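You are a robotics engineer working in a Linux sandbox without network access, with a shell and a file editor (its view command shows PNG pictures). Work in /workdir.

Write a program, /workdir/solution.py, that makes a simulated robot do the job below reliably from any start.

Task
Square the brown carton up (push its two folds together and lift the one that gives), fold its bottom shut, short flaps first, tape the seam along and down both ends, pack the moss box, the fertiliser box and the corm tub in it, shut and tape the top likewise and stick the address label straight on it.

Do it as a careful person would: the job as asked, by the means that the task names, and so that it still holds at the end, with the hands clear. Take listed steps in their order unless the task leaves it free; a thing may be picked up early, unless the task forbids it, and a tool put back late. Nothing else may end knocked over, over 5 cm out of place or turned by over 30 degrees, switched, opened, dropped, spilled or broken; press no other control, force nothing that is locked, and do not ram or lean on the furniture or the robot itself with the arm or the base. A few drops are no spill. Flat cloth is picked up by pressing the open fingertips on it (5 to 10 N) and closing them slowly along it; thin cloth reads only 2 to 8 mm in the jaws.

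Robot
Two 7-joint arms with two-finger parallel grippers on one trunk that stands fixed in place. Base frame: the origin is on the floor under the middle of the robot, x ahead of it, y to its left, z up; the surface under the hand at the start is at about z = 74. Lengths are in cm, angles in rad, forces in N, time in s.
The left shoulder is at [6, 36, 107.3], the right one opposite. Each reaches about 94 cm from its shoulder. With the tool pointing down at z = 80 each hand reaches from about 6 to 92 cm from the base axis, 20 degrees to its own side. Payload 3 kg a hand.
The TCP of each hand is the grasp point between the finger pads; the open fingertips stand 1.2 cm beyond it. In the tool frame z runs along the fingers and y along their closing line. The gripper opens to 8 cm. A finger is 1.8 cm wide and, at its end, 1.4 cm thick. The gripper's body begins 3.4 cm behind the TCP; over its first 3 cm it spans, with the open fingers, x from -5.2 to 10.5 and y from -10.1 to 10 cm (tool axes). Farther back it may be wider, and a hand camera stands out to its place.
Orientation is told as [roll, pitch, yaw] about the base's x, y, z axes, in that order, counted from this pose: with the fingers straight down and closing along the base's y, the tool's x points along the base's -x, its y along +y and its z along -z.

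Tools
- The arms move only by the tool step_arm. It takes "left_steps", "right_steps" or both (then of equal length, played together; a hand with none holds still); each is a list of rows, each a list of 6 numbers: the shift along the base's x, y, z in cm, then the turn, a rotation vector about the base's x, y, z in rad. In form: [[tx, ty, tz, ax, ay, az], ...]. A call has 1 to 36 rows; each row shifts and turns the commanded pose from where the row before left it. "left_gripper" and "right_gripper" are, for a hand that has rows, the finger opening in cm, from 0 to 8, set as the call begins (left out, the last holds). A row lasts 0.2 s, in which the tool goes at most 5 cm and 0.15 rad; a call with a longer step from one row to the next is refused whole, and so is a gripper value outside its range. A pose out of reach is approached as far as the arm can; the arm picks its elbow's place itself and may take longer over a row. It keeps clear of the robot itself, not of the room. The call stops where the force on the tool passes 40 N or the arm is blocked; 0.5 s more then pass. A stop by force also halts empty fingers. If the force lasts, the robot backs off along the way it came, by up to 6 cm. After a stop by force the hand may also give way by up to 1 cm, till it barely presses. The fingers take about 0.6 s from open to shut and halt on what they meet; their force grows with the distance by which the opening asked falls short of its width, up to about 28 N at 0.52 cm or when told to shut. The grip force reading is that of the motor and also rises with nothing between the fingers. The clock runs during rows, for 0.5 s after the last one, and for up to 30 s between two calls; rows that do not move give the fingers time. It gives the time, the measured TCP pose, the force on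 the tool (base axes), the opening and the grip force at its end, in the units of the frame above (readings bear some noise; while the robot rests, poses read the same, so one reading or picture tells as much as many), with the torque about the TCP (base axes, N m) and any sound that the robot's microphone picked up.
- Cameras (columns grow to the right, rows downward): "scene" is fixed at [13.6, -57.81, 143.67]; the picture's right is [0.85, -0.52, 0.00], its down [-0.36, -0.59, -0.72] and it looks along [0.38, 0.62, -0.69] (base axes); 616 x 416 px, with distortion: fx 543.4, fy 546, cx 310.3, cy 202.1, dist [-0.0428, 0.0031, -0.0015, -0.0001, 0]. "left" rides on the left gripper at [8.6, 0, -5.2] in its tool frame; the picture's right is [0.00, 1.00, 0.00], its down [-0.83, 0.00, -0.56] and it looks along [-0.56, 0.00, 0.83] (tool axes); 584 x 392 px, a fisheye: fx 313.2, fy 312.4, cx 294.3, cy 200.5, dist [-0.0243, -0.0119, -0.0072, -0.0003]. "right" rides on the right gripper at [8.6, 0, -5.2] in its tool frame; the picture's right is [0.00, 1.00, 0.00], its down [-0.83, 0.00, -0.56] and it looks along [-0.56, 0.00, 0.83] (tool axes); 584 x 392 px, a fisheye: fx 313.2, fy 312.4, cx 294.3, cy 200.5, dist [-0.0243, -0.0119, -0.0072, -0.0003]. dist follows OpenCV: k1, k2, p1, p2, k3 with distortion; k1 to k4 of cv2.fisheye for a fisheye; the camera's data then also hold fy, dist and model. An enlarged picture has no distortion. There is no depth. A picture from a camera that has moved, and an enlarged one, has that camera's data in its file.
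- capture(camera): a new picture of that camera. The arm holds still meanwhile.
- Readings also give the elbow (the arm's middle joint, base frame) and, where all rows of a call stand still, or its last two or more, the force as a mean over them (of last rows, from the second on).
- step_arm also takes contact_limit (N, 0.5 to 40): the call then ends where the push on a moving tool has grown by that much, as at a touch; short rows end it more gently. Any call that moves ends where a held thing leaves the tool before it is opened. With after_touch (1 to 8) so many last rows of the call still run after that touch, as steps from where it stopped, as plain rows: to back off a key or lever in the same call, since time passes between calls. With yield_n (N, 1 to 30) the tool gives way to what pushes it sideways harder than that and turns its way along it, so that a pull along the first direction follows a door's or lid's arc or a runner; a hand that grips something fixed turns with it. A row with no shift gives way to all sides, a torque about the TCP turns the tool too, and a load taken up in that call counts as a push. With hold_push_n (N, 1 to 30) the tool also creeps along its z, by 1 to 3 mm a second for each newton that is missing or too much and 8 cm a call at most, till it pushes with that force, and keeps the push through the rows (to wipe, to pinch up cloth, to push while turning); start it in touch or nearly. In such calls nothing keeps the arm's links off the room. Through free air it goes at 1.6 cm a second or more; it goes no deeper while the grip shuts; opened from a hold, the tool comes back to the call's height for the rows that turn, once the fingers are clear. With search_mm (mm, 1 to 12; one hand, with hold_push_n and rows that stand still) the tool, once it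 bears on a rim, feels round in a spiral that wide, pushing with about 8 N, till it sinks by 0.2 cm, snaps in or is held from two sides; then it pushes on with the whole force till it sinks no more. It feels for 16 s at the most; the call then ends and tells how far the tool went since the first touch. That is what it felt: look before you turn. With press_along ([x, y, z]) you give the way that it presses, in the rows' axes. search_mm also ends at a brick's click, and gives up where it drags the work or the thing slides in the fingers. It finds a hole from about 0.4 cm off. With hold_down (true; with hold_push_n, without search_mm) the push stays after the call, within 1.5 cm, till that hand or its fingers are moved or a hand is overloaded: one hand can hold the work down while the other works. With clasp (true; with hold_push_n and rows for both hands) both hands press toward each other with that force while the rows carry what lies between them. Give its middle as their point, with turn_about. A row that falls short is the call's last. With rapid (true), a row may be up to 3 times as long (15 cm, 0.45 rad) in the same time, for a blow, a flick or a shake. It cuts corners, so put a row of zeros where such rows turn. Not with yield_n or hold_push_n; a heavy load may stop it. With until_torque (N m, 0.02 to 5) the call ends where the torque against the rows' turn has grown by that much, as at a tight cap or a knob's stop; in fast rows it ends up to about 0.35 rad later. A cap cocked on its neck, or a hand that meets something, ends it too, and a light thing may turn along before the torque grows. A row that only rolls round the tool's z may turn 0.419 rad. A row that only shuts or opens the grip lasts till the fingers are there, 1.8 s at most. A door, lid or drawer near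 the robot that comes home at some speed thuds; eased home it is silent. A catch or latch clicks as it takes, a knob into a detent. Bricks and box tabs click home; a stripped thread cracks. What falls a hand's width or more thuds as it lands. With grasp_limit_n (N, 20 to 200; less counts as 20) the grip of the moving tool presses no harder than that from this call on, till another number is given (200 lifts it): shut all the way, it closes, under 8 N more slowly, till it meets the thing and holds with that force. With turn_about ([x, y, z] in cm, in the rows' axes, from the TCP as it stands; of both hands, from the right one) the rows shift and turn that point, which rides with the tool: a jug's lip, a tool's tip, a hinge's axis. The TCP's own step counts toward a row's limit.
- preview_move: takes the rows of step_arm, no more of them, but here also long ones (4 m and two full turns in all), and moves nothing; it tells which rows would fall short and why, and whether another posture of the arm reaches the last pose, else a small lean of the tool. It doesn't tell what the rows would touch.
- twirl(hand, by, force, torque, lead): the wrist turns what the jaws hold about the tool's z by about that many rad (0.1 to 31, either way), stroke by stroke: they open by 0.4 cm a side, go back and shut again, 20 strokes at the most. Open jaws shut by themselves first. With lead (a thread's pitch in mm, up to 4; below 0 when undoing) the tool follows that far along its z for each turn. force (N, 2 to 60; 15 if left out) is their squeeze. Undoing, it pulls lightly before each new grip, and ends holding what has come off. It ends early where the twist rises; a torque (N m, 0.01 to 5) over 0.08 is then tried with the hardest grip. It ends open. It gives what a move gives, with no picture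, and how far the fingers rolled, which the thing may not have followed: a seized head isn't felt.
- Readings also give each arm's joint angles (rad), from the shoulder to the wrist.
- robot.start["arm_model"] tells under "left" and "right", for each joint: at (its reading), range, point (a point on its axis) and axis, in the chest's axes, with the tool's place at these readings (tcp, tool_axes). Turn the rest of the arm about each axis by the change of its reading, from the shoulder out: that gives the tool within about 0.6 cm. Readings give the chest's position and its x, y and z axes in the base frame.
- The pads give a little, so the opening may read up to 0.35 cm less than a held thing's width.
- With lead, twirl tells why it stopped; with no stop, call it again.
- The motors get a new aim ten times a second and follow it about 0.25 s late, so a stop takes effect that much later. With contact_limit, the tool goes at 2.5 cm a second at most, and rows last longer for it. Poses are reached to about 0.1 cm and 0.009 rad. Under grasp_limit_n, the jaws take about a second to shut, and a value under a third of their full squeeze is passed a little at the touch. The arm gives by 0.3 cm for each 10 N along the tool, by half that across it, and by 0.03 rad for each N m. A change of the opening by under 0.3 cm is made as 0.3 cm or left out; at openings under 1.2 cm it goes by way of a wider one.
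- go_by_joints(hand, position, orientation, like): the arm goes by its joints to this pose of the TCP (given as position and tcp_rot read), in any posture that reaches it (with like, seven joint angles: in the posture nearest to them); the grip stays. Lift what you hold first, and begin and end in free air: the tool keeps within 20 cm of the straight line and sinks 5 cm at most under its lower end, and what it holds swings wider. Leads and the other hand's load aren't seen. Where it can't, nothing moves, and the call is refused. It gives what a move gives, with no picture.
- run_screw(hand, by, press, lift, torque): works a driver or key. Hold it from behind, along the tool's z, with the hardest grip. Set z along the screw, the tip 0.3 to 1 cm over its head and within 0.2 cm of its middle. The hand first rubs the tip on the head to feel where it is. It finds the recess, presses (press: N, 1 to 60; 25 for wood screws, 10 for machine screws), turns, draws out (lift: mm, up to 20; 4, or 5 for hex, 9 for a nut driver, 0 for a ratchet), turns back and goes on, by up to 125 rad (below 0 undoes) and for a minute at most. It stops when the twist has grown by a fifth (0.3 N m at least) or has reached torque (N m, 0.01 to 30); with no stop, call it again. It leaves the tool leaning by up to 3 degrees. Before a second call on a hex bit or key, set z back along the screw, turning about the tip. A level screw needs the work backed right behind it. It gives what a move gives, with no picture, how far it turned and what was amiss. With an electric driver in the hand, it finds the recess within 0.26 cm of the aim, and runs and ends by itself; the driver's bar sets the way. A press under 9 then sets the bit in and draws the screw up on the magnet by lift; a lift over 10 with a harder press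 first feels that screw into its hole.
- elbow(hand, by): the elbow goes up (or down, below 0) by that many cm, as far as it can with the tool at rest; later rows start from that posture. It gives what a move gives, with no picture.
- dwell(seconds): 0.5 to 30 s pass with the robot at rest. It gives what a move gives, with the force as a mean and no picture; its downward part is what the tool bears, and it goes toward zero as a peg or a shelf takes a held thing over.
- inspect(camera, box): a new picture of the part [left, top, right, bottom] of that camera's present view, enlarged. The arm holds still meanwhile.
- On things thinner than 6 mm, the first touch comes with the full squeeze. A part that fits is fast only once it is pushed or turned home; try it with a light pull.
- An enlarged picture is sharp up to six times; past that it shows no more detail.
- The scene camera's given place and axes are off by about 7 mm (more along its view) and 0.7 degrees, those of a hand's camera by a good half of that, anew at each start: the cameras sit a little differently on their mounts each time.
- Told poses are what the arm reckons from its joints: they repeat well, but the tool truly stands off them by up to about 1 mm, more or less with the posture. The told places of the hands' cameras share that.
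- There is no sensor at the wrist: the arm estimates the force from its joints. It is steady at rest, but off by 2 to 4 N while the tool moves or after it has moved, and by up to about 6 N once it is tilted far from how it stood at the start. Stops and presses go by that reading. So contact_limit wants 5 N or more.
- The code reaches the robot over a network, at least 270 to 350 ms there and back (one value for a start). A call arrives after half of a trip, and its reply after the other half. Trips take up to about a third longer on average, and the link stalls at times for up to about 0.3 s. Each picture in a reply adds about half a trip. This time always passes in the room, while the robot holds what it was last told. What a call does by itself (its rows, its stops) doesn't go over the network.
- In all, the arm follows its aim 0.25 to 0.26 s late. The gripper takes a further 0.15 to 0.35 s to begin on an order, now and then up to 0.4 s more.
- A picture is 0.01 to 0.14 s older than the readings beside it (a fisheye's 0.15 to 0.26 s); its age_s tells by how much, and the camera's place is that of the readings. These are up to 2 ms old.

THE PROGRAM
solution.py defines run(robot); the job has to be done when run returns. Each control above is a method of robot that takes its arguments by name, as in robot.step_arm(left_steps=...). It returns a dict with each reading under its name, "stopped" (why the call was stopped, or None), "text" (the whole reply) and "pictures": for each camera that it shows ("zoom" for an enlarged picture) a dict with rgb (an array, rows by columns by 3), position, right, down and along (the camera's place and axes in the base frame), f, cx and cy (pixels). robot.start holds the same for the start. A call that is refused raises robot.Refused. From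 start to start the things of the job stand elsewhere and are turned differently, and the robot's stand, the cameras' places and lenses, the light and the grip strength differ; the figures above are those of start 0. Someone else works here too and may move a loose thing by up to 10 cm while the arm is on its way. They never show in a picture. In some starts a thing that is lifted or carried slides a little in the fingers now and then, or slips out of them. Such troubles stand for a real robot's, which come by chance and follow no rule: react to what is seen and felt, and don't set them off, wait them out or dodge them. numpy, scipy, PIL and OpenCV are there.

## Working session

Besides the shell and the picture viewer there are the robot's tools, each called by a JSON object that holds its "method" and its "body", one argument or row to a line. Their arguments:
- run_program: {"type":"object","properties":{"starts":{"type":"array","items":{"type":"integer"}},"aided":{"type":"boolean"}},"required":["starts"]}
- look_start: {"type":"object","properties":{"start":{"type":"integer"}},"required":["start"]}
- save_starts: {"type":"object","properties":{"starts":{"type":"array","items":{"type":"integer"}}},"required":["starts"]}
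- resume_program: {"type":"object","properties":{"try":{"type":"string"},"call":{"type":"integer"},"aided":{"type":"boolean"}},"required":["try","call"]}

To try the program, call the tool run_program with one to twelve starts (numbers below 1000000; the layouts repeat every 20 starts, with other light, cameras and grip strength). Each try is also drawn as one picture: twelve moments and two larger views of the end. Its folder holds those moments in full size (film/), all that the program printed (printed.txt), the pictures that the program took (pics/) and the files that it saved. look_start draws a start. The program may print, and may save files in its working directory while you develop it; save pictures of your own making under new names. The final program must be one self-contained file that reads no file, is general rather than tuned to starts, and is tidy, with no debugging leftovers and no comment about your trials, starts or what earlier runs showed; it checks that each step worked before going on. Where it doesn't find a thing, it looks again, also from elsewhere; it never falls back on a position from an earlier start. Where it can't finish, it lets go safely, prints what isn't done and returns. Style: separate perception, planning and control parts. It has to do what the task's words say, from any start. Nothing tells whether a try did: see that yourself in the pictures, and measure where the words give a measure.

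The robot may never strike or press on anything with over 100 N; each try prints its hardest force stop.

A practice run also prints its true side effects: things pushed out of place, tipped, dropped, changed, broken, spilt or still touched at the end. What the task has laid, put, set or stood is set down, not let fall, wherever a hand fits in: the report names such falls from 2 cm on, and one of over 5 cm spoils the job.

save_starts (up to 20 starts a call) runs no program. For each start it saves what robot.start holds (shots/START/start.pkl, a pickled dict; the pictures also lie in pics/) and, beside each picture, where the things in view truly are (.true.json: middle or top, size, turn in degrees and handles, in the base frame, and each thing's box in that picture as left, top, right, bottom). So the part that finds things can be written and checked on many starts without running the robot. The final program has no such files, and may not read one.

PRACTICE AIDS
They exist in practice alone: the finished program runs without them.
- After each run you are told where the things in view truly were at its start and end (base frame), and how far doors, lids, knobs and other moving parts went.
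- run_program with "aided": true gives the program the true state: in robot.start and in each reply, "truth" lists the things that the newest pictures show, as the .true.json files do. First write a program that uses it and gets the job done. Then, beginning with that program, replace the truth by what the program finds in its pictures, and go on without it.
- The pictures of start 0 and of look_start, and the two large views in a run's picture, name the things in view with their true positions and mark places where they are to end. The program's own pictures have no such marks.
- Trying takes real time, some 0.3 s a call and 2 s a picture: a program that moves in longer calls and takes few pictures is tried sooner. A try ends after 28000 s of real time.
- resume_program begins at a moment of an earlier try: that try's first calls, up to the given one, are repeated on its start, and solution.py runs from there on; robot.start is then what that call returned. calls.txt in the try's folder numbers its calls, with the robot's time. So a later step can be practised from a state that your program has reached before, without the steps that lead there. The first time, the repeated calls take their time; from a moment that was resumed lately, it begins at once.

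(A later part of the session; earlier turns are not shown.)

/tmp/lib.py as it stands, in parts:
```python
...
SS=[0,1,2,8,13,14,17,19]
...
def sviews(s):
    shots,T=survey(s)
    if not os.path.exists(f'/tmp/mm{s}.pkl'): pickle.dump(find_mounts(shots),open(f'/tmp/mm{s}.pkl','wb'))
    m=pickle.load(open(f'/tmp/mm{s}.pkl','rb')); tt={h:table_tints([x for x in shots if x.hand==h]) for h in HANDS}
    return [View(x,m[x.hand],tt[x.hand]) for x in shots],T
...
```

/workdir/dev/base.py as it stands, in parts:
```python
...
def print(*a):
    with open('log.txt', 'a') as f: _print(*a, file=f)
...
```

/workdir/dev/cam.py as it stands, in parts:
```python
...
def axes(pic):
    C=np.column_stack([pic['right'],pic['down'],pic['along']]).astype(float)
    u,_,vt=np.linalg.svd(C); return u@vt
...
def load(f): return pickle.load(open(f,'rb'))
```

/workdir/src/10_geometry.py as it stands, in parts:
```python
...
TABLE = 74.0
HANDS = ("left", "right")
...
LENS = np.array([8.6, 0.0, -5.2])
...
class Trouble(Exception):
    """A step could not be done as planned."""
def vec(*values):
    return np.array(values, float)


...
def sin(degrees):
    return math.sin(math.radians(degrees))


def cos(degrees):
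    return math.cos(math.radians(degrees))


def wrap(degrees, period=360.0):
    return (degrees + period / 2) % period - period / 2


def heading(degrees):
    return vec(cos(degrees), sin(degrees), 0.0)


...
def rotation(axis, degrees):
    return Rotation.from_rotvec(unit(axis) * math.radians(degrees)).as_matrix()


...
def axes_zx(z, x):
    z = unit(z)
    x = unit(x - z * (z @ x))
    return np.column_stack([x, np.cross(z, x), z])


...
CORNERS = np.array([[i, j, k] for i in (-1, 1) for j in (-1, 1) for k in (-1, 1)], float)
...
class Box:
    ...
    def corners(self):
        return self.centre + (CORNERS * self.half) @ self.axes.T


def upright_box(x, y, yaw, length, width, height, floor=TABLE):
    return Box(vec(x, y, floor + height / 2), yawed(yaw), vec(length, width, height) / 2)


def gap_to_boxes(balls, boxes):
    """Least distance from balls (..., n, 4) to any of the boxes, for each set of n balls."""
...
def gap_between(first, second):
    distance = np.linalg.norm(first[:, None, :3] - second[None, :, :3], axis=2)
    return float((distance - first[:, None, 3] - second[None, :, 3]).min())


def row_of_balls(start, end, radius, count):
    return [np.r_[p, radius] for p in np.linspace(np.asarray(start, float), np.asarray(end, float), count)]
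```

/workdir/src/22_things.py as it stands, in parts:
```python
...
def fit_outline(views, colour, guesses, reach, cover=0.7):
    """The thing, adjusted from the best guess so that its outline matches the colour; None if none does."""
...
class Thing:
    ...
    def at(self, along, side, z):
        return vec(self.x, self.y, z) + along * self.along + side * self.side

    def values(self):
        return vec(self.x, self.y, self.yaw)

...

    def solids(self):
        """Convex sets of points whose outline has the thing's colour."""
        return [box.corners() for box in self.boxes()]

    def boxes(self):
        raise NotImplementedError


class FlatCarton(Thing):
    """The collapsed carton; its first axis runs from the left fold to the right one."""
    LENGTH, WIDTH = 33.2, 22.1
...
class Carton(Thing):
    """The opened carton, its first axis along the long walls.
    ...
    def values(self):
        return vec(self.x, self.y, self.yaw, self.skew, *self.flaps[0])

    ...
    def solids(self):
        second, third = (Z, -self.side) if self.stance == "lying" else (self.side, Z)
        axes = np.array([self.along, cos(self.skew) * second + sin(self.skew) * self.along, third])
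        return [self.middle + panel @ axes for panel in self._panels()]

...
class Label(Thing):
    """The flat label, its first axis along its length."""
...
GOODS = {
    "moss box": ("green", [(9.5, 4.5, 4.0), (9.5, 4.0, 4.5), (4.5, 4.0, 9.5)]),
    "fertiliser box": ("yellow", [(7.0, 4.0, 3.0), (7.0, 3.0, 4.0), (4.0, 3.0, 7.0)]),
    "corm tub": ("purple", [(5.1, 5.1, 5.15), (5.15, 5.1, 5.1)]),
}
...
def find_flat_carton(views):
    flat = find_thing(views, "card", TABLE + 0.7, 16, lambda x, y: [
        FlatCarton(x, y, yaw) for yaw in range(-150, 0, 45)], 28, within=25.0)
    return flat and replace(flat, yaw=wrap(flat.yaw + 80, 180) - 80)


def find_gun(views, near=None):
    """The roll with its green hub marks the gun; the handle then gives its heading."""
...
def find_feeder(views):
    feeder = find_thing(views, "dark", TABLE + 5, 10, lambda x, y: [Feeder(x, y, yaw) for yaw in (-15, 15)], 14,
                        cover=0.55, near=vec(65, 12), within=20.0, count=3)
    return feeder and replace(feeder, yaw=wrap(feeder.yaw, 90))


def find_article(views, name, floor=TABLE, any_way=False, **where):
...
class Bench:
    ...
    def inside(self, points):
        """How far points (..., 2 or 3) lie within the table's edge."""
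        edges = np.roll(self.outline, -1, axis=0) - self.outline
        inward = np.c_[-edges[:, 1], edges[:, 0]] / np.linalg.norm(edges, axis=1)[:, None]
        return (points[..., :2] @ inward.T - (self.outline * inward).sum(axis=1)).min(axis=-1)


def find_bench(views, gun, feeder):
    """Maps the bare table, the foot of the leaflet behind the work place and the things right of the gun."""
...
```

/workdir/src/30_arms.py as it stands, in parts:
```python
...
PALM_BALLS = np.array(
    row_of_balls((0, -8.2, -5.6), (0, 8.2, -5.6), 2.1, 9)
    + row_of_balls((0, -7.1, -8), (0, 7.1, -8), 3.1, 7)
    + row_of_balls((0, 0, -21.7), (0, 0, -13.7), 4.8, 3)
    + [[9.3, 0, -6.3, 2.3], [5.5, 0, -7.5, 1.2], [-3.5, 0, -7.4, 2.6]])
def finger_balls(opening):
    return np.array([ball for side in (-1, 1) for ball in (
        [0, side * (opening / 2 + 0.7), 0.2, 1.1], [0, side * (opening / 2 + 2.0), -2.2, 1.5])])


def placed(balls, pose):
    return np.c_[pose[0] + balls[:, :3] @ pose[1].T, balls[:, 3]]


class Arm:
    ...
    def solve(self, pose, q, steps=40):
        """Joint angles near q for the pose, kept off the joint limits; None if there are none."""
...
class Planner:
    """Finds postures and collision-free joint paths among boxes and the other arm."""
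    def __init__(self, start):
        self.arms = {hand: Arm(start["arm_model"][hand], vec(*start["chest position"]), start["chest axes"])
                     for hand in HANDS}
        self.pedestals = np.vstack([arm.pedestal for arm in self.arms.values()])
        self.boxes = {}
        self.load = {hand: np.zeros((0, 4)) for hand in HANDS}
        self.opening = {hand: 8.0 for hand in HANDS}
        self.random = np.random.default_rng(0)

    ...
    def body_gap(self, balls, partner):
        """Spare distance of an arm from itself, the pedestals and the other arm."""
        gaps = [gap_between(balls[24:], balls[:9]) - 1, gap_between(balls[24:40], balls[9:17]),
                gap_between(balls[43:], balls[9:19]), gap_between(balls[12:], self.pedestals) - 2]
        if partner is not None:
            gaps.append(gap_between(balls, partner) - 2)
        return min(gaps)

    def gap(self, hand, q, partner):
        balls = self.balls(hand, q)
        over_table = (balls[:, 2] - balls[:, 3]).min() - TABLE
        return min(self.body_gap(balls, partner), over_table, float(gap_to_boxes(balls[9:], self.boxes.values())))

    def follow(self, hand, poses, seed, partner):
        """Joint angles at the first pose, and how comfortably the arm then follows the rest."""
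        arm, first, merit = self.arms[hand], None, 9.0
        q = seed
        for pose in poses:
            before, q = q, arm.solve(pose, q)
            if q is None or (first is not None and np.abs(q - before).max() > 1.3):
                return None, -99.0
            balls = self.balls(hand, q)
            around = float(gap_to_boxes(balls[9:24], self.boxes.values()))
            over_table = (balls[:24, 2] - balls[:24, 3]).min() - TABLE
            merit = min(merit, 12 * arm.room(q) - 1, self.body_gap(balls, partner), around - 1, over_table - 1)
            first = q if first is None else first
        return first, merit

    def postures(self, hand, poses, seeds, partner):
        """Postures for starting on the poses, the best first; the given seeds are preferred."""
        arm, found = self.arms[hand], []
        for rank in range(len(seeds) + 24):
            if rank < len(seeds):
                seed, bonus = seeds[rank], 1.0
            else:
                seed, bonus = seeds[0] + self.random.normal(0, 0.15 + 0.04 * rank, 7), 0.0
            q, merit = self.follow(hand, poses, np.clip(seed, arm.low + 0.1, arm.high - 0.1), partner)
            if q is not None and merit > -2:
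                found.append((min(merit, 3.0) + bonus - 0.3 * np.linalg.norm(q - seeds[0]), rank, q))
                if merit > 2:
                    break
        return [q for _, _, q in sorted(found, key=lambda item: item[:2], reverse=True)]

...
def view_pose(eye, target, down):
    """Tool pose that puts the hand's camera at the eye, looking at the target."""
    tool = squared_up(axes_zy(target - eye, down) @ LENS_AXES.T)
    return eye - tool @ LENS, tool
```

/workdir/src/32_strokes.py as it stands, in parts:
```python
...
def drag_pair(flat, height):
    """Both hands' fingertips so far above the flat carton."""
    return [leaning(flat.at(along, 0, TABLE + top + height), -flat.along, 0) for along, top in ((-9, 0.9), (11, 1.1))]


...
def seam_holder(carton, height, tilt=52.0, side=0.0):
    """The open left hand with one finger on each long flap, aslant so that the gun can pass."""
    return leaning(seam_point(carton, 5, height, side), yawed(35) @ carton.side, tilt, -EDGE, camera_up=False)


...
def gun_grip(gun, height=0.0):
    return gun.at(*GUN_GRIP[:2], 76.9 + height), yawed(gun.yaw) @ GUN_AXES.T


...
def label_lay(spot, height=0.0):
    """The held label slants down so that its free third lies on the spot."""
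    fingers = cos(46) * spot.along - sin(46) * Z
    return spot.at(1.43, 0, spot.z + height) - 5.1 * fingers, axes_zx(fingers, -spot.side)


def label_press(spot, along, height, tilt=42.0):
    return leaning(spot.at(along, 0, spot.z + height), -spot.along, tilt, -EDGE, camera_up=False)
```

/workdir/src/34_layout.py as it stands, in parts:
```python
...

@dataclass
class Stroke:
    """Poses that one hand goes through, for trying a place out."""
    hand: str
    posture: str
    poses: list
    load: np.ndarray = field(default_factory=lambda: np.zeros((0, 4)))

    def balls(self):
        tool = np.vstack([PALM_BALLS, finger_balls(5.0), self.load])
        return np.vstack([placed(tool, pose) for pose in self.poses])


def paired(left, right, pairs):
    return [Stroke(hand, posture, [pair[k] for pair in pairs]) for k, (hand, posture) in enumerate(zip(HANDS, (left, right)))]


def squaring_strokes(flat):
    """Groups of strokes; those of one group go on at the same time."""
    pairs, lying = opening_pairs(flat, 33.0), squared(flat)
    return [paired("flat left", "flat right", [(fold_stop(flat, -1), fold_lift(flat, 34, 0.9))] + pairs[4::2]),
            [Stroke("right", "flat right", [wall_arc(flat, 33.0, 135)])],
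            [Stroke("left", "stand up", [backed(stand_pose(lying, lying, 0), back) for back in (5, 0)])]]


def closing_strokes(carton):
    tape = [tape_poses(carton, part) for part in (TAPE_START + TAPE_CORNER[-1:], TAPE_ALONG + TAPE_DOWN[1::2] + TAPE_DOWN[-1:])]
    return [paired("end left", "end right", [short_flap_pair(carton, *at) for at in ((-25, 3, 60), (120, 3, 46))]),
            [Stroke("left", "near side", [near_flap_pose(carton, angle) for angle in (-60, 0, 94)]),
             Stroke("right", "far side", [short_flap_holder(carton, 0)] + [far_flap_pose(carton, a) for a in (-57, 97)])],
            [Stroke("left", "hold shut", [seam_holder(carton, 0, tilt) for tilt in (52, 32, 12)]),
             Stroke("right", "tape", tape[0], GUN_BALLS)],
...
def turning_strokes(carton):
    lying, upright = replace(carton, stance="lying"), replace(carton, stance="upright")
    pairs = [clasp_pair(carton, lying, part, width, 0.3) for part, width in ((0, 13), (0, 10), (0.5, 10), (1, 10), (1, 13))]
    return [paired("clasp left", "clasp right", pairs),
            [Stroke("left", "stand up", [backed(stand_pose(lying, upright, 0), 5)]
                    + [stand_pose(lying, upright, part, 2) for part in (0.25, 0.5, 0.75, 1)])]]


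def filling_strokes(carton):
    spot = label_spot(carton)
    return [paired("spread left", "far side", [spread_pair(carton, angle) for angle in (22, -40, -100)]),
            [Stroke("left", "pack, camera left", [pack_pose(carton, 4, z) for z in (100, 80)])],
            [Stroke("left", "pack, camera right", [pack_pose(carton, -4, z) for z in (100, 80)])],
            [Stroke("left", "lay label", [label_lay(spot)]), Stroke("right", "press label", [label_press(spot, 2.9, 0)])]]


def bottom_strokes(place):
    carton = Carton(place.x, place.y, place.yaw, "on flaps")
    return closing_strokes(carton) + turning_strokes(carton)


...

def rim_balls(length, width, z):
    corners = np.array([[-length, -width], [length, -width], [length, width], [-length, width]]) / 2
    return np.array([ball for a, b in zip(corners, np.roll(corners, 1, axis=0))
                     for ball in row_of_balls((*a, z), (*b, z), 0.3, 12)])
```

```bash
cd /workdir; python3 - <<'E'
p='src/30_arms.py'; s=open(p).read()
s=s.replace("self.boxes = {}","self.boxes = []").replace("self.boxes.values()","self.boxes")
old=s[s.index("    def follow(self"):s.index("    def postures(")]
new='''    def follow(self, hand, poses, seed, partner=None):
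        """Joint angles at each of the poses, and how comfortably the arm goes through them."""
        arm, track, merit = self.arms[hand], [], 9.0
        for pose in poses:
            q = arm.solve(pose, track[-1] if track else seed)
            if q is None or (track and np.abs(q - track[-1]).max() > 1.3):
                return None, -99.0
            balls = self.balls(hand, q)
            around = float(gap_to_boxes(balls[9:24], self.boxes))
            over_table = (balls[:24, 2] - balls[:24, 3]).min() - TABLE
            merit = min(merit, 12 * arm.room(q) - 1, self.body_gap(balls, partner), around - 1, over_table - 1)
            track.append(q)
        return track, merit

'''
s=s.replace(old,new)
s=s.replace('''            q, merit = self.follow(hand, poses, np.clip(seed, arm.low + 0.1, arm.high - 0.1), partner)
            if q is not None and merit > -2:
                found.append((min(merit, 3.0) + bonus - 0.3 * np.linalg.norm(q - seeds[0]), rank, q))
                if merit > 2:
                    break
''','''            track, merit = self.follow(hand, poses, np.clip(seed, arm.low + 0.1, arm.high - 0.1), partner)
            if merit > -2:
                found.append((min(merit, 2.0) + bonus - 0.5 * np.linalg.norm(track[0] - seeds[0]), rank, track[0]))
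                if merit > 2:
                    break
''')
s=s.replace('''    return eye - tool @ LENS, tool
''','''    return eye - tool @ LENS, tool


def viewpoint(target, azimuth, elevation, distance):
    """Tool pose from which the camera looks along the azimuth and down at the target."""
    eye = target + distance * (sin(elevation) * Z - cos(elevation) * heading(azimuth))
    return view_pose(eye, target, heading(azimuth) + 0.3 * Z)


def survey_viewpoints(hand):
    """Five views of this hand's half of the bench; the last is the farthest out of the other hand's way."""
    views = [((50, 7, 116), (48, 10, 74), -30), ((42, 14, 112), (66, 4, 76), 25), ((60, 18, 114), (52, 10, 74), 70),
             ((58, 30, 112), (62, 4, 74), -70), ((36, 28, 118), (42, 24, 74), 0)]
    sign = 1 if hand == "left" else -1
    return [view_pose(vec(*eye) * [1, sign, 1] - 10 * Y, vec(*target) * [1, sign, 1] - 10 * Y, heading(sign * yaw))
            for eye, target, yaw in views]
''')
open(p,'w').write(s)

p='src/22_things.py'; s=open(p).read()
s=s.replace('''    def boxes(self):
        return [upright_box(self.x, self.y, self.yaw, 11.8, 12.0, 7.5)]
''','''    def solids(self):
        return [self.boxes()[0].corners()]

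    def boxes(self):
        return [upright_box(self.x, self.y, self.yaw, 11.8, 12.0, 7.5), *self.label().boxes()]

    def label(self):
        """Where it offers its label."""
        return Label(*self.at(-3.95, 0, 0)[:2], self.yaw)
''')
s=s.replace('''@dataclass
class Bench:''','''def find_carton(views, guesses):
    return fit_outline(views, "card", guesses, 27)


def find_label(views, guess):
    return fit_outline(views, "bright", [guess], 8, cover=0.55)


@dataclass
class Bench:''')
s=s.rstrip()+'''


@dataclass
class World:
    """What is known of the bench; goods holds those that are still outside the carton."""
    bench: Bench
    gun: Gun
    feeder: Feeder
    carton: Thing
    goods: dict

    def fixed_boxes(self):
        return self.bench.surroundings + self.feeder.boxes()

    def boxes(self, without=None):
        things = [thing for thing in (self.gun, self.carton, *self.goods.values()) if thing is not without]
        return self.fixed_boxes() + [box for thing in things for box in thing.boxes()]


def find_world(views):
    """Everything that the job needs, or the name of the first thing that was not found."""
    gun, feeder = find_gun(views), find_feeder(views)
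    goods = {name: find_article(views, name, near=vec(45, 10), within=25.0) for name in GOODS}
    found = {"tape gun": gun, "label feeder": feeder, "carton": find_flat_carton(views), **goods,
             "bench": gun and feeder and find_bench(views, gun, feeder)}
    for name, thing in found.items():
        if thing is None:
            raise Trouble("the %s was not found" % name)
    return World(found["bench"], gun, feeder, found["carton"], goods)
'''
s=s.replace('"""Everything that the job needs, or the name of the first thing that was not found."""','"""Everything that the job needs."""')
open(p,'w').write(s)

p='src/34_layout.py'; s=open(p).read()
s=s[:s.index("def bottom_strokes")]
s+='''def gun_taking_strokes(carton, gun):
    return [[Stroke("left", "hold shut", [seam_holder(carton, 0, 12)]),
             Stroke("right", "overhead", [gun_grip(gun, height) for height in (0, 20)])]]


def reach_merit(planner, groups):
    """The least comfort of the arms over the groups of strokes."""
    least, loads = 9.0, dict(planner.load)
    for group in groups:
        outlines = []
        for stroke in group:
            planner.load[stroke.hand] = stroke.load
            track, merit = planner.follow(stroke.hand, stroke.poses, vec(*POSTURE[stroke.posture]))
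            least = min(least, merit)
            if track:
                outlines.append([planner.balls(stroke.hand, q) for q in track])
        if len(outlines) == 2:
            left, right = outlines
            pairs = zip(left, right) if len(left) == len(right) else [(left[0], balls) for balls in right]
            least = min(least, *[gap_between(*pair) - 1 for pair in pairs])
    planner.load = loads
    return least


def at_places(balls, places):
    """Balls given in a thing's own axes, for each place (x, y, yaw)."""
    c, s = np.cos(np.radians(places[:, 2:])), np.sin(np.radians(places[:, 2:]))
    x, y, z, radius = balls.T
    return np.stack(np.broadcast_arrays(places[:, :1] + c * x - s * y, places[:, 1:2] + s * x + c * y, z, radius), -1)


def gaps_at(balls, places, boxes):
    top = max(box.corners()[:, 2].max() for box in boxes)
    balls = balls[balls[:, 2] - balls[:, 3] < top + 4]
    if len(balls) == 0:
        return np.full(len(places), 99.0)
    return np.concatenate([gap_to_boxes(at_places(balls, part), boxes)
                           for part in np.array_split(places, len(places) // 100 + 1)])


def rim_balls(length, width, z, shift=0.0):
    corners = np.array([[-length, -width], [length, -width], [length, width], [-length, width]]) / 2 + [shift, 0]
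    return np.array([ball for a, b in zip(corners, np.roll(corners, 1, axis=0))
                     for ball in row_of_balls((*a, z), (*b, z), 0.2, 16)])


class Stage:
    """A part of the job that is done in one place: its strokes and the room that the carton takes."""

    def __init__(self, thing, strokes, body, footprint):
        self.thing, self.strokes, self.footprint = thing, strokes, footprint
        own = [stroke for group in strokes(thing(0, 0, 0)) for stroke in group]
        self.bare = np.vstack([body] + [stroke.balls() for stroke in own if len(stroke.load) == 0])
        self.all = np.vstack([self.bare] + [stroke.balls() for stroke in own if len(stroke.load)])

    def room(self, world, places):
        """For each place: the gap to what cannot be put aside, less any overhang of the table's edge."""
        support = world.bench.inside(at_places(self.footprint, places)).min(axis=1)
        gaps = [gaps_at(self.all, places, [box]) for box in world.fixed_boxes()]
        return np.minimum.reduce(gaps + [gaps_at(self.bare, places, world.gun.boxes()), support])

    def crowding(self, goods, places):
        """For each place: how many of the goods are in the way."""
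        return sum(gaps_at(self.all, places, article.boxes()) < GOODS_GAP for article in goods)

    def occupied(self, thing):
        return at_places(self.all, thing.values()[None, :3])[0]


GOODS_GAP = 1.5
SQUARING = Stage(FlatCarton, squaring_strokes, rim_balls(FlatCarton.LENGTH, FlatCarton.WIDTH, TABLE + 0.6),
                 rim_balls(FlatCarton.LENGTH, 9, TABLE))
BOTTOM = Stage(lambda x, y, yaw: Carton(x, y, yaw, "on flaps"),
               lambda carton: closing_strokes(carton) + turning_strokes(carton),
               rim_balls(21, 25, TABLE + 1), rim_balls(21, 15, TABLE))
TOP = Stage(lambda x, y, yaw: Carton(x, y, yaw, "upright"),
            lambda carton: filling_strokes(carton) + closing_strokes(carton),
            np.vstack([rim_balls(21, 15, TABLE + 1), rim_balls(21, 27, TABLE + 8)]), rim_balls(21, 15, TABLE))


def place_grid(world, yaws):
    """Places between the gun and the feeder, and how much each strays from the handiest one."""
    xs, ys = np.arange(36.0, 68, 1.5), np.arange(world.gun.y + 18, world.feeder.y - 15, 1.5)
    places = np.stack(np.meshgrid(xs, ys, yaws), -1).reshape(-1, 3)
    return places, (((places - [51, -18, -91]) / [9, 14, 12]) ** 2).sum(axis=1)


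def best_place(places, scores, correction):
    """The place with the best score after a correction (never above zero) that is costly to work out."""
    best, top = None, -np.inf
    for k in np.argsort(-scores)[:40]:
        if scores[k] > top + 0.1:
            score = scores[k] + correction(places[k])
            if score > top:
                best, top = places[k], score
    return best


def ease(gap):
    """Worth of a gap: each cm counts for much while it is tight and for nothing once it is ample."""
    return np.interp(gap, [-20, 1.0, 2.5, 4.5], [-90, -2.0, -0.5, 0.0])


def choose_work_place(planner, world, stage, goods):
    places, stray = place_grid(world, np.arange(-106.0, -70, 5))
    scores = ease(stage.room(world, places)) - 0.6 * stage.crowding(goods, places) - stray

    def correction(place):
        carton = stage.thing(*place)
        return ease(reach_merit(planner, stage.strokes(carton)) + 1.5) + ease(
            reach_merit(planner, gun_taking_strokes(carton, world.gun)))
    return stage.thing(*best_place(places, scores, correction))


DRAG_BALLS = np.vstack([rim_balls(FlatCarton.LENGTH, FlatCarton.WIDTH, TABLE + 0.6)] + [
    Stroke(hand, "", [pose]).balls() for hand, pose in zip(HANDS, drag_pair(FlatCarton(0, 0, 0), 0))])


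def drag_track(world, goal):
    """Places through which the flat carton is best slid to the goal, and the worth of that way."""
    start, fixed = world.carton.values(), world.fixed_boxes() + world.gun.boxes()
    if np.allclose(start, goal):
        return start[None], 0.0
    vias = [np.r_[start[:2] + reach * heading(way)[:2], start[2] + part * (goal[2] - start[2])]
            for reach in (4, 8) for way in range(0, 360, 45) for part in (0, 0.5)]
    options = []
    for via in [(start + goal) / 2] + vias:
        track = np.vstack([np.linspace(start, via, 7), np.linspace(via, goal, 7)[1:]])
        gaps = gaps_at(DRAG_BALLS, track, fixed)
        support = world.bench.inside(at_places(SQUARING.footprint, track)).min(axis=1)
        squeeze = min(0.0, (gaps[1:] - np.minimum(gaps[0] + 0.3 * np.arange(1, 13), 2.0)).min())
        overhang = min(0.0, support.min() - min(support[0], 0.0))
        in_way = sum(gaps_at(DRAG_BALLS, track, a.boxes()).min() < GOODS_GAP for a in world.goods.values())
        length = np.linalg.norm(np.diff(track[:, :2], axis=0), axis=1).sum()
        options.append((2 * squeeze + overhang - 0.6 * in_way - 0.02 * length - 0.4, len(options), track))
    worth, _, track = max(options)
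    return track, worth


def choose_squaring_track(planner, world):
    """The way of the flat carton to where it is squared; a single place if it can stay."""
    places, stray = place_grid(world, np.arange(-106.0, -60, 5))
    here = world.carton.values()
    places, stray = np.vstack([here, places]), np.r_[(((here - [51, -18, -91]) / [9, 14, 12]) ** 2).sum(), stray]
    scores = ease(SQUARING.room(world, places)) - 0.6 * SQUARING.crowding(world.goods.values(), places) - 0.4 * stray
    scores[0] += 0.4

    def correction(place):
        return ease(reach_merit(planner, squaring_strokes(FlatCarton(*place)))) + min(0.0, drag_track(world, place)[1] + 0.4)
    return drag_track(world, best_place(places, scores, correction))[0]


@dataclass
class Grip:
    """How an article is held: the pose, the width between the jaws and the fingertips' depth below its top."""
    pose: tuple
    width: float
    depth: float

    @property
    def opening(self):
        return min(8.0, self.width + 2.4)


def grip_options(article):
    """(drawback, grip) for the ways in which the left hand can take the article from above."""
    if article.round:
        ways = [(yaw, article.size[1], 0.0) for yaw in range(0, 360, 30)]
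    else:
        ways = [(article.yaw + turn, article.size[1], 0.0) for turn in (0, 180)]
        ways += [(article.yaw + turn, article.size[0], 1.3) for turn in (90, 270) if article.size[0] < 7.2]
    for yaw, width, drawback in ways:
        for roll in (0, -6, 6, -12, 12):
            tool = rotation(heading(yaw), roll) @ axes_zx(-Z, heading(yaw))
            pose = article.at(0, 0, article.top - 1.3) - TIP * tool[:, 2], tool
            yield drawback + abs(roll) / 10 + abs(wrap(yaw - 165)) / 300, Grip(pose, width, 1.3)


def choose_grip(article, boxes):
    """The best grip among the boxes, and its worth."""
    options = []
    for drawback, grip in grip_options(article):
        balls = np.vstack([PALM_BALLS, finger_balls(grip.opening)])
        gap = float(gap_to_boxes(placed(balls, grip.pose), boxes))
        options.append((ease(gap + 1.2) - drawback, len(options), grip))
    worth, _, grip = max(options)
    return grip, worth


def free_spot(world, article, occupied):
    """The article moved to a near spot that is clear of the occupied balls and leaves room to grip it."""
    boxes, options = world.boxes(without=article), []
    for x in np.arange(26.0, 72, 1.5):
        for y in np.arange(world.feeder.y - 30, world.feeder.y + 14, 1.5):
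            for yaw in ([0] if article.round else range(0, 180, 45)):
                moved = replace(article, x=x, y=y, yaw=yaw)
                rim = at_places(rim_balls(*article.size[:2], TABLE + 1), moved.values()[None])[0]
                if world.bench.inside(rim).min() > 1.5 and gap_to_boxes(rim, boxes) > 1.5:
                    gap = float(gap_to_boxes(occupied, moved.boxes()))
                    options.append((ease(gap) - math.hypot(x - article.x, y - article.y) / 40, len(options), moved))
    if not options:
        return article
    return max(sorted(options, reverse=True)[:40], key=lambda item: item[0] + choose_grip(item[2], boxes)[1])[2]
'''
open(p,'w').write(s)
E
cat > /tmp/t.py <<'E'
exec(open('/tmp/lib.py').read())
import multiprocessing as mp
def f(s):
    t0=time.time(); V,T=sviews(s); W=find_world(V); t1=time.time()
    P=Planner(start(s)); P.boxes=W.fixed_boxes(); P.opening={h:5 for h in HANDS}
    b=choose_work_place(P,W,BOTTOM,W.goods.values()); t=choose_work_place(P,W,TOP,[]); t2=time.time()
    tr=choose_squaring_track(P,W); t3=time.time()
    o='%d gun %s feeder %s flat %s  t %.0f %.0f %.0f\n'%(s,W.gun.values(),W.feeder.values(),W.carton.values(),t1-t0,t2-t1,t3-t2)
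    fl=FlatCarton(*tr[-1])
    for n,st,th in (('sq',SQUARING,fl),('bot',BOTTOM,b),('top',TOP,t)):
        p=th.values()[None,:3]
        o+='   %s %s room %.1f crowd %d reach %.1f'%(n,p[0],st.room(W,p)[0],st.crowding(W.goods.values(),p)[0],reach_merit(P,st.strokes(th)))
        o+=(' gun %.1f\n'%reach_merit(P,gun_taking_strokes(th,W.gun)) if n!='sq' else ' via %s worth %.1f\n'%(tr[len(tr)//2],drag_track(W,tr[-1])[1]))
    occ=np.vstack([SQUARING.occupied(fl),BOTTOM.occupied(b),*at_places(DRAG_BALLS,tr)])
    for n,a in W.goods.items():
        g=float(gap_to_boxes(occ,a.boxes())); gr,w=choose_grip(a,W.boxes(without=a))
        o+='   %s gap %.1f grip %.1f w%.1f'%(n[:4],g,w,gr.width)
        if g<GOODS_GAP:
            m=free_spot(W,a,occ); W.goods[n]=m; o+=' %s->%s gap %.1f'%(a.values(),m.values(),gap_to_boxes(occ,m.boxes()))
    return o+' t %.0f'%(time.time()-t3)
with mp.Pool(4) as p:
    for o in p.map(f,SS): print(o)
E
nproc; OMP_NUM_THREADS=1 OPENBLAS_NUM_THREADS=1 python3 /tmp/t.py
```

```text
2
0 gun [ 54.74 -42.16  -2.81] feeder [62.   14.75  0.75] flat [ 44.41  -9.62 -94.88]  t 4 9 3
   sq [ 43.5  -13.66 -86.  ] room 3.6 crowd 0 reach 2.7 via [ 43.95 -11.64 -90.44] worth -0.5
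   bot [ 40.5  -13.66 -91.  ] room 2.3 crowd 0 reach 1.6 gun 2.1
   top [ 48.   -13.66 -91.  ] room 3.8 crowd 0 reach -0.9 gun 2.8
   moss gap 4.1 grip -0.3 w4.5   fert gap 1.7 grip -1.5 w4.0   corm gap 1.7 grip -0.1 w5.1 t 0
1 gun [ 60.49 -52.72  -8.81] feeder [75.06  8.5  -1.5 ] flat [  59.34  -24.28 -107.62]  t 4 8 8
   sq [ 52.5  -19.72 -91.  ] room 6.6 crowd 2 reach 5.7 via [ 55.92 -22.   -99.31] worth -1.8
   bot [ 51.   -10.72 -91.  ] room 3.6 crowd 1 reach 1.6 gun 4.8
   top [ 54.   -21.22 -91.  ] room 6.8 crowd 0 reach -0.7 gun 4.1
   moss gap -2.5 grip -0.4 w4.5 [57.52 -1.43  1.88]->[47.  7. 90.] gap 0.9   fert gap 1.7 grip -0.2 w4.0   corm gap -2.6 grip -0.1 w5.1 [46.83 -4.72  0.  ]->[71. -2.  0.] gap 1.5 t 6
2 gun [ 44.84 -42.92 -15.  ] feeder [ 53.31  15.75 -10.5 ] flat [ 39.81 -14.72 -55.12]  t 4 11 8
   sq [ 46.5  -14.42 -76.  ] room 1.7 crowd 1 reach 3.5 via [ 43.16 -14.57 -65.56] worth -1.1
   bot [ 36.   -12.92 -81.  ] room 1.2 crowd 1 reach 1.2 gun -0.4
   top [ 43.5  -12.92 -91.  ] room 3.7 crowd 0 reach -0.9 gun -0.4
   moss gap 3.6 grip -0.1 w4.5   fert gap -0.1 grip -0.5 w4.0 [39.46  9.09 45.62]->[62.    3.75  0.  ] gap 4.3   corm gap 0.6 grip -0.1 w5.1 [29.91  9.09  0.  ]->[63.5  11.25  0.  ] gap 8.7 t 7
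8 gun [ 48.75 -37.55 -14.06] feeder [60.66 23.91 -4.88] flat [ 37.38  -8.19 -97.5 ]  t 4 11 4
   sq [ 46.5   -9.05 -91.  ] room 2.3 crowd 1 reach 3.6 via [ 41.94  -8.62 -94.25] worth -0.6
   bot [ 42.    -6.05 -86.  ] room 1.7 crowd 1 reach 1.6 gun 0.4
   top [ 46.5   -9.05 -86.  ] room 3.9 crowd 0 reach -1.1 gun 0.4
   moss gap 3.2 grip -0.2 w4.5   fert gap -1.4 grip -1.7 w4.0 [ 46.8   14.56 -30.  ]->[66.5   4.41  0.  ] gap 5.0   corm gap -0.5 grip -0.1 w5.1 [34.56 15.72  0.  ]->[33.5  23.91  0.  ] gap 3.3 t 7
13 gun [ 58.15 -52.03  14.62] feeder [72.53  7.88  7.31] flat [  60.66  -21.03 -114.75]  t 4 7 6
   sq [ 49.5  -20.53 -86.  ] room 4.6 crowd 1 reach 5.1 via [  55.08  -20.78 -100.38] worth -1.2
   bot [ 49.5  -17.53 -91.  ] room 2.7 crowd 1 reach 1.6 gun 5.2
   top [ 52.5  -22.03 -96.  ] room 4.8 crowd 0 reach -0.7 gun 4.6
   moss gap 1.6 grip -0.1 w4.5   fert gap 2.2 grip -1.4 w7.0   corm gap -2.2 grip -0.1 w5.1 [46.69 -4.87  0.  ]->[62.    3.38  0.  ] gap -0.3 t 2
14 gun [ 43.55 -53.72  14.44] feeder [55.75 -1.88  0.75] flat [ 41.72 -29.69 -54.75]  t 4 9 5
   sq [ 37.5  -17.72 -76.  ] room 2.8 crowd 3 reach 0.9 via [ 39.61 -23.7  -65.38] worth -1.9
   bot [ 36.   -17.72 -86.  ] room 1.0 crowd 2 reach 0.7 gun 1.8
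   top [  45.    -25.22 -101.  ] room 2.1 crowd 0 reach -0.4 gun 1.8
   moss gap -2.0 grip -2.4 w4.5 [31.52  4.67 -0.62]->[ 60.5  -19.88 135.  ] gap 5.6   fert gap 1.1 grip -1.7 w7.0 [43.61  6.31 71.25]->[66.5   7.12  0.  ] gap 17.3   corm gap -2.4 grip -0.1 w5.1 [31.96 -3.15  0.  ]->[66.5  -0.38  0.  ] gap 16.4 t 6
17 gun [ 51.49 -36.1   -0.94] feeder [58.   19.06 -0.38] flat [ 50.81  -5.91 -42.75]  t 3 8 6
   sq [ 42.   -7.6 -81. ] room 2.7 crowd 1 reach 2.5 via [ 46.41  -6.75 -61.88] worth -0.6
   bot [ 42.   -6.1 -76. ] room 1.1 crowd 1 reach 1.0 gun 1.4
   top [ 48.   -9.1 -86. ] room 2.7 crowd 0 reach -1.2 gun 1.4
   moss gap 2.4 grip -1.0 w4.5   fert gap 2.8 grip -2.7 w7.0   corm gap -2.1 grip -0.1 w5.1 [36.87 15.64  0.  ]->[69.5   8.56  0.  ] gap 8.5 t 2
19 gun [ 53.99 -43.23  16.88] feeder [ 67.12   7.75 -11.25] flat [ 54.81 -19.09 -89.25]  t 3 5 5
   sq [ 43.5  -13.23 -86.  ] room 3.4 crowd 2 reach 2.7 via [ 49.16 -16.16 -87.62] worth -2.5
   bot [ 43.5  -10.23 -91.  ] room 1.3 crowd 0 reach 1.6 gun 3.6
   top [ 48.   -14.73 -91.  ] room 3.8 crowd 1 reach -0.8 gun 3.6
   moss gap -2.8 grip -0.1 w4.5 [44.76  6.27 21.88]->[71.   -5.75 90.  ] gap 2.8   fert gap -0.8 grip -2.7 w7.0 [55.28  5.75 83.75]->[50.   10.75  0.  ] gap 1.7   corm gap -0.8 grip -0.1 w5.1 [ 37.69 -10.17   0.  ]->[ 71.   -19.25   0.  ] gap 2.4 t 6
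```

```bash
cd /workdir; python3 - <<'E'
p='src/10_geometry.py'; s=open(p).read()
s=s.replace('''        return self.centre + (CORNERS * self.half) @ self.axes.T
''','''        return self.centre + (CORNERS * self.half) @ self.axes.T

    def widened(self, by=0.7):
        return Box(self.centre, self.axes, self.half + [by, by, 0])
''')
open(p,'w').write(s)
p='src/34_layout.py'; s=open(p).read()
s=s.replace('''            [Stroke("left", "lay label", [label_lay(spot)]), Stroke("right", "press label", [label_press(spot, 2.9, 0)])]]''','''            [Stroke("left", "lay label", [label_lay(spot)])],
            [Stroke("right", "press label", [label_press(spot, 2.9, 0)])]]''')
s=s.replace("for height in (0, 20)","for height in (0, 9)")
s=s.replace('''def gaps_at(balls, places, boxes):
''','''def gaps_at(balls, places, boxes):
    """For each place: the gap from the balls to the boxes, which are less sure sideways than in height."""
    boxes = [box.widened() for box in boxes]
''')
s=s.replace('''    def __init__(self, thing, strokes, body, footprint):''','''    def __init__(self, thing, strokes, body, footprint, packed=False):''')
s=s.replace('''for stroke in own if len(stroke.load)])
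''','''for stroke in own if len(stroke.load)])
        self.beside_goods = body if packed else self.all
''')
s=s.replace("gaps_at(self.all, places, article.boxes())","gaps_at(self.beside_goods, places, article.boxes())")
s=s.replace("at_places(self.all, thing.values()","at_places(self.beside_goods, thing.values()")
s=s.replace("GOODS_GAP = 1.5","GOODS_GAP = 0.5")
s=s.replace("rim_balls(21, 27, TABLE + 8)]), rim_balls(21, 15, TABLE))","rim_balls(21, 27, TABLE + 8)]), rim_balls(21, 15, TABLE), True)")
s=s.replace("[-20, 1.0, 2.5, 4.5], [-90, -2.0, -0.5, 0.0]","[-20, 0.5, 1.5, 3.5], [-90, -2.0, -0.6, 0.0]")
s=s.replace("ease(reach_merit(planner, stage.strokes(carton)) + 1.5) + ease(\n            reach_merit(planner, gun_taking_strokes(carton, world.gun)))","ease(reach_merit(planner, stage.strokes(carton) + gun_taking_strokes(carton, world.gun)))")
s=s.replace("0.3 * np.arange(1, 13), 2.0)","0.3 * np.arange(1, 13), 1.5)")
s=s.replace("gap = float(gap_to_boxes(placed(balls, grip.pose), boxes))\n        options.append((ease(gap + 1.2)","gap = float(gap_to_boxes(placed(balls, grip.pose), [box.widened() for box in boxes]))\n        options.append((ease(2 * gap + 0.5)")
s=s.replace("gap = float(gap_to_boxes(occupied, moved.boxes()))","gap = float(gap_to_boxes(occupied, [moved.boxes()[0].widened()]))")
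s=s.replace("def rim_balls(length, width, z, shift=0.0):","def rim_balls(length, width, z):").replace(" / 2 + [shift, 0]"," / 2")
open(p,'w').write(s)
p='/tmp/t.py'; s=open(p).read()
s=s.replace("BOTTOM.occupied(b),","BOTTOM.occupied(b),TOP.occupied(t),").replace("g=float(gap_to_boxes(occ,a.boxes()))","g=float(gap_to_boxes(occ,[a.boxes()[0].widened()]))").replace("choose_work_place(P,W,TOP,[])","choose_work_place(P,W,TOP,W.goods.values())").replace("Pool(4)","Pool(2)")
s=s.replace("    fl=FlatCarton(*tr[-1])","    fl=FlatCarton(*tr[-1]); o+='   feeder err '+err(W.feeder,vec(*T['label feeder']['centre']),T['label feeder']['yaw']+90,90)+' gun '+err(W.gun,vec(*T['green tape gun']['centre']),T['green tape gun']['yaw'],360)+'\\n'")
open(p,'w').write(s)
E
OMP_NUM_THREADS=1 OPENBLAS_NUM_THREADS=1 python3 /tmp/t.py
```

```text
0 gun [ 54.74 -42.16  -2.81] feeder [62.   14.75  0.75] flat [ 44.41  -9.62 -94.88]  t 2 4 1
   feeder err  1.00  0.13 -0.2 gun -0.07  0.13  0.2
   sq [ 45.   -13.66 -81.  ] room 2.7 crowd 0 reach 3.8 via [ 44.7  -11.64 -87.94] worth -0.5
   bot [ 40.5  -13.66 -91.  ] room 1.3 crowd 0 reach 1.6 gun 2.1
   top [ 48.   -13.66 -91.  ] room 3.1 crowd 0 reach -0.9 gun 2.6
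   moss gap 4.0 grip -0.1 w4.5   fert gap 0.9 grip -1.3 w4.0   corm gap 1.1 grip -0.1 w5.1 t 0
1 gun [ 60.49 -52.72  -8.81] feeder [75.06  8.5  -1.5 ] flat [  59.34  -24.28 -107.62]  t 2 4 4
   feeder err  1.06  0.14  0.5 gun -0.02  0.08 -0.8
   sq [ 48.   -25.72 -91.  ] room 2.9 crowd 1 reach 4.1 via [ 62.17 -27.11 -99.31] worth -1.4
   bot [ 49.5  -19.72 -86.  ] room 1.8 crowd 0 reach 1.6 gun 3.8
   top [ 51.   -22.72 -96.  ] room 2.9 crowd 0 reach -0.4 gun 0.5
   moss gap 0.4 grip -0.1 w4.5 [57.52 -1.43  1.88]->[47. 10.  0.] gap 3.2   fert gap 3.2 grip -0.1 w4.0   corm gap -4.0 grip -0.1 w5.1 [46.83 -4.72  0.  ]->[71. -2.  0.] gap 3.0 t 3
2 gun [ 44.84 -42.92 -15.  ] feeder [ 53.31  15.75 -10.5 ] flat [ 39.81 -14.72 -55.12]  t 2 6 4
   feeder err -0.18 -0.08 -0.5 gun  0.07 -0.10  0.0
   sq [ 46.5  -14.42 -76.  ] room 1.4 crowd 1 reach 3.5 via [ 43.16 -14.57 -65.56] worth -1.1
   bot [ 36.   -12.92 -76.  ] room 1.4 crowd 0 reach 0.2 gun -0.1
   top [ 43.5  -12.92 -91.  ] room 3.0 crowd 0 reach -0.9 gun -0.1
   moss gap 3.3 grip -0.1 w4.5   fert gap -0.8 grip -0.4 w4.0 [39.46  9.09 45.62]->[62.    2.25  0.  ] gap 4.0   corm gap 0.6 grip -0.1 w5.1 t 2
8 gun [ 48.75 -37.55 -14.06] feeder [60.66 23.91 -4.88] flat [ 37.38  -8.19 -97.5 ]  t 2 5 1
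   feeder err  0.04  0.21 -0.9 gun -0.04 -0.06 -0.1
   sq [ 46.5   -9.05 -91.  ] room 1.7 crowd 1 reach 3.6 via [ 41.94  -8.62 -94.25] worth -0.6
   bot [ 43.5   -6.05 -81.  ] room 1.4 crowd 1 reach 1.6 gun 1.0
   top [ 46.5   -9.05 -86.  ] room 3.2 crowd 0 reach -1.1 gun 0.6
   moss gap 2.6 grip -0.1 w4.5   fert gap -1.9 grip -1.6 w7.0 [ 46.8   14.56 -30.  ]->[ 66.5    7.41 135.  ] gap 4.7   corm gap -0.5 grip -0.1 w5.1 [34.56 15.72  0.  ]->[33.5  23.91  0.  ] gap 4.1 t 3
13 gun [ 58.15 -52.03  14.62] feeder [72.53  7.88  7.31] flat [  60.66  -21.03 -114.75]  t 2 4 4
   feeder err  1.05  0.17  1.3 gun  0.01 -0.14  0.6
   sq [ 48.   -19.03 -91.  ] room 4.1 crowd 1 reach 3.9 via [  54.33  -20.03 -102.88] worth -1.3
   bot [ 49.5  -10.03 -91.  ] room 1.6 crowd 0 reach 1.6 gun 5.2
   top [ 51.   -23.53 -96.  ] room 2.8 crowd 0 reach -0.4 gun 2.9
   moss gap 0.6 grip -0.1 w4.5   fert gap 0.8 grip -1.3 w7.0   corm gap -2.7 grip -0.1 w5.1 [46.69 -4.87  0.  ]->[62.    3.38  0.  ] gap -0.1 t 1
14 gun [ 43.55 -53.72  14.44] feeder [55.75 -1.88  0.75] flat [ 41.72 -29.69 -54.75]  t 2 5 3
   feeder err  0.65  0.12  0.8 gun -0.17 -0.08  0.4
   sq [ 36.   -17.72 -76.  ] room 3.6 crowd 2 reach 0.4 via [ 41.72 -21.69 -65.38] worth -1.4
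   bot [ 36.   -17.72 -86.  ] room 0.3 crowd 1 reach 0.7 gun 2.1
   top [  45.    -25.22 -101.  ] room 1.4 crowd 0 reach -0.4 gun 2.1
   moss gap -2.6 grip -6.5 w4.5 [31.52  4.67 -0.62]->[ 60.5  -15.38  90.  ] gap 3.7   fert gap 0.9 grip -1.6 w7.0   corm gap -1.6 grip -0.1 w5.1 [31.96 -3.15  0.  ]->[66.5  -0.38  0.  ] gap 15.1 t 3
17 gun [ 51.49 -36.1   -0.94] feeder [58.   19.06 -0.38] flat [ 50.81  -5.91 -42.75]  t 2 4 4
   feeder err  0.20  0.16 -0.4 gun  0.09  0.20  0.1
   sq [ 42.   -7.6 -81. ] room 1.8 crowd 1 reach 2.5 via [ 46.41  -6.75 -61.88] worth -0.6
   bot [ 37.5  -9.1 -91. ] room 0.5 crowd 0 reach 0.8 gun 1.2
   top [ 48.   -9.1 -86. ] room 2.0 crowd 0 reach -1.2 gun 1.2
   moss gap 1.9 grip -1.0 w4.5   fert gap 5.0 grip -3.8 w7.0   corm gap -2.4 grip -0.1 w5.1 [36.87 15.64  0.  ]->[65.    8.56  0.  ] gap 4.8 t 1
19 gun [ 53.99 -43.23  16.88] feeder [ 67.12   7.75 -11.25] flat [ 54.81 -19.09 -89.25]  t 2 3 3
   feeder err  1.02  0.15 -0.2 gun  0.11  0.04 -0.1
   sq [ 42.   -16.23 -91.  ] room 1.6 crowd 2 reach 1.5 via [ 51.98 -16.27 -89.25] worth -1.3
   bot [ 43.5  -10.23 -91.  ] room 1.3 crowd 0 reach 1.6 gun 3.5
   top [ 49.5  -16.23 -91.  ] room 1.6 crowd 0 reach -0.8 gun 2.6
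   moss gap -2.9 grip -0.1 w4.5 [44.76  6.27 21.88]->[71.   -5.75 90.  ] gap 2.8   fert gap 0.7 grip -2.7 w7.0   corm gap -1.8 grip -0.1 w5.1 [ 37.69 -10.17   0.  ]->[ 71.   -17.75   0.  ] gap 2.4 t 3
```

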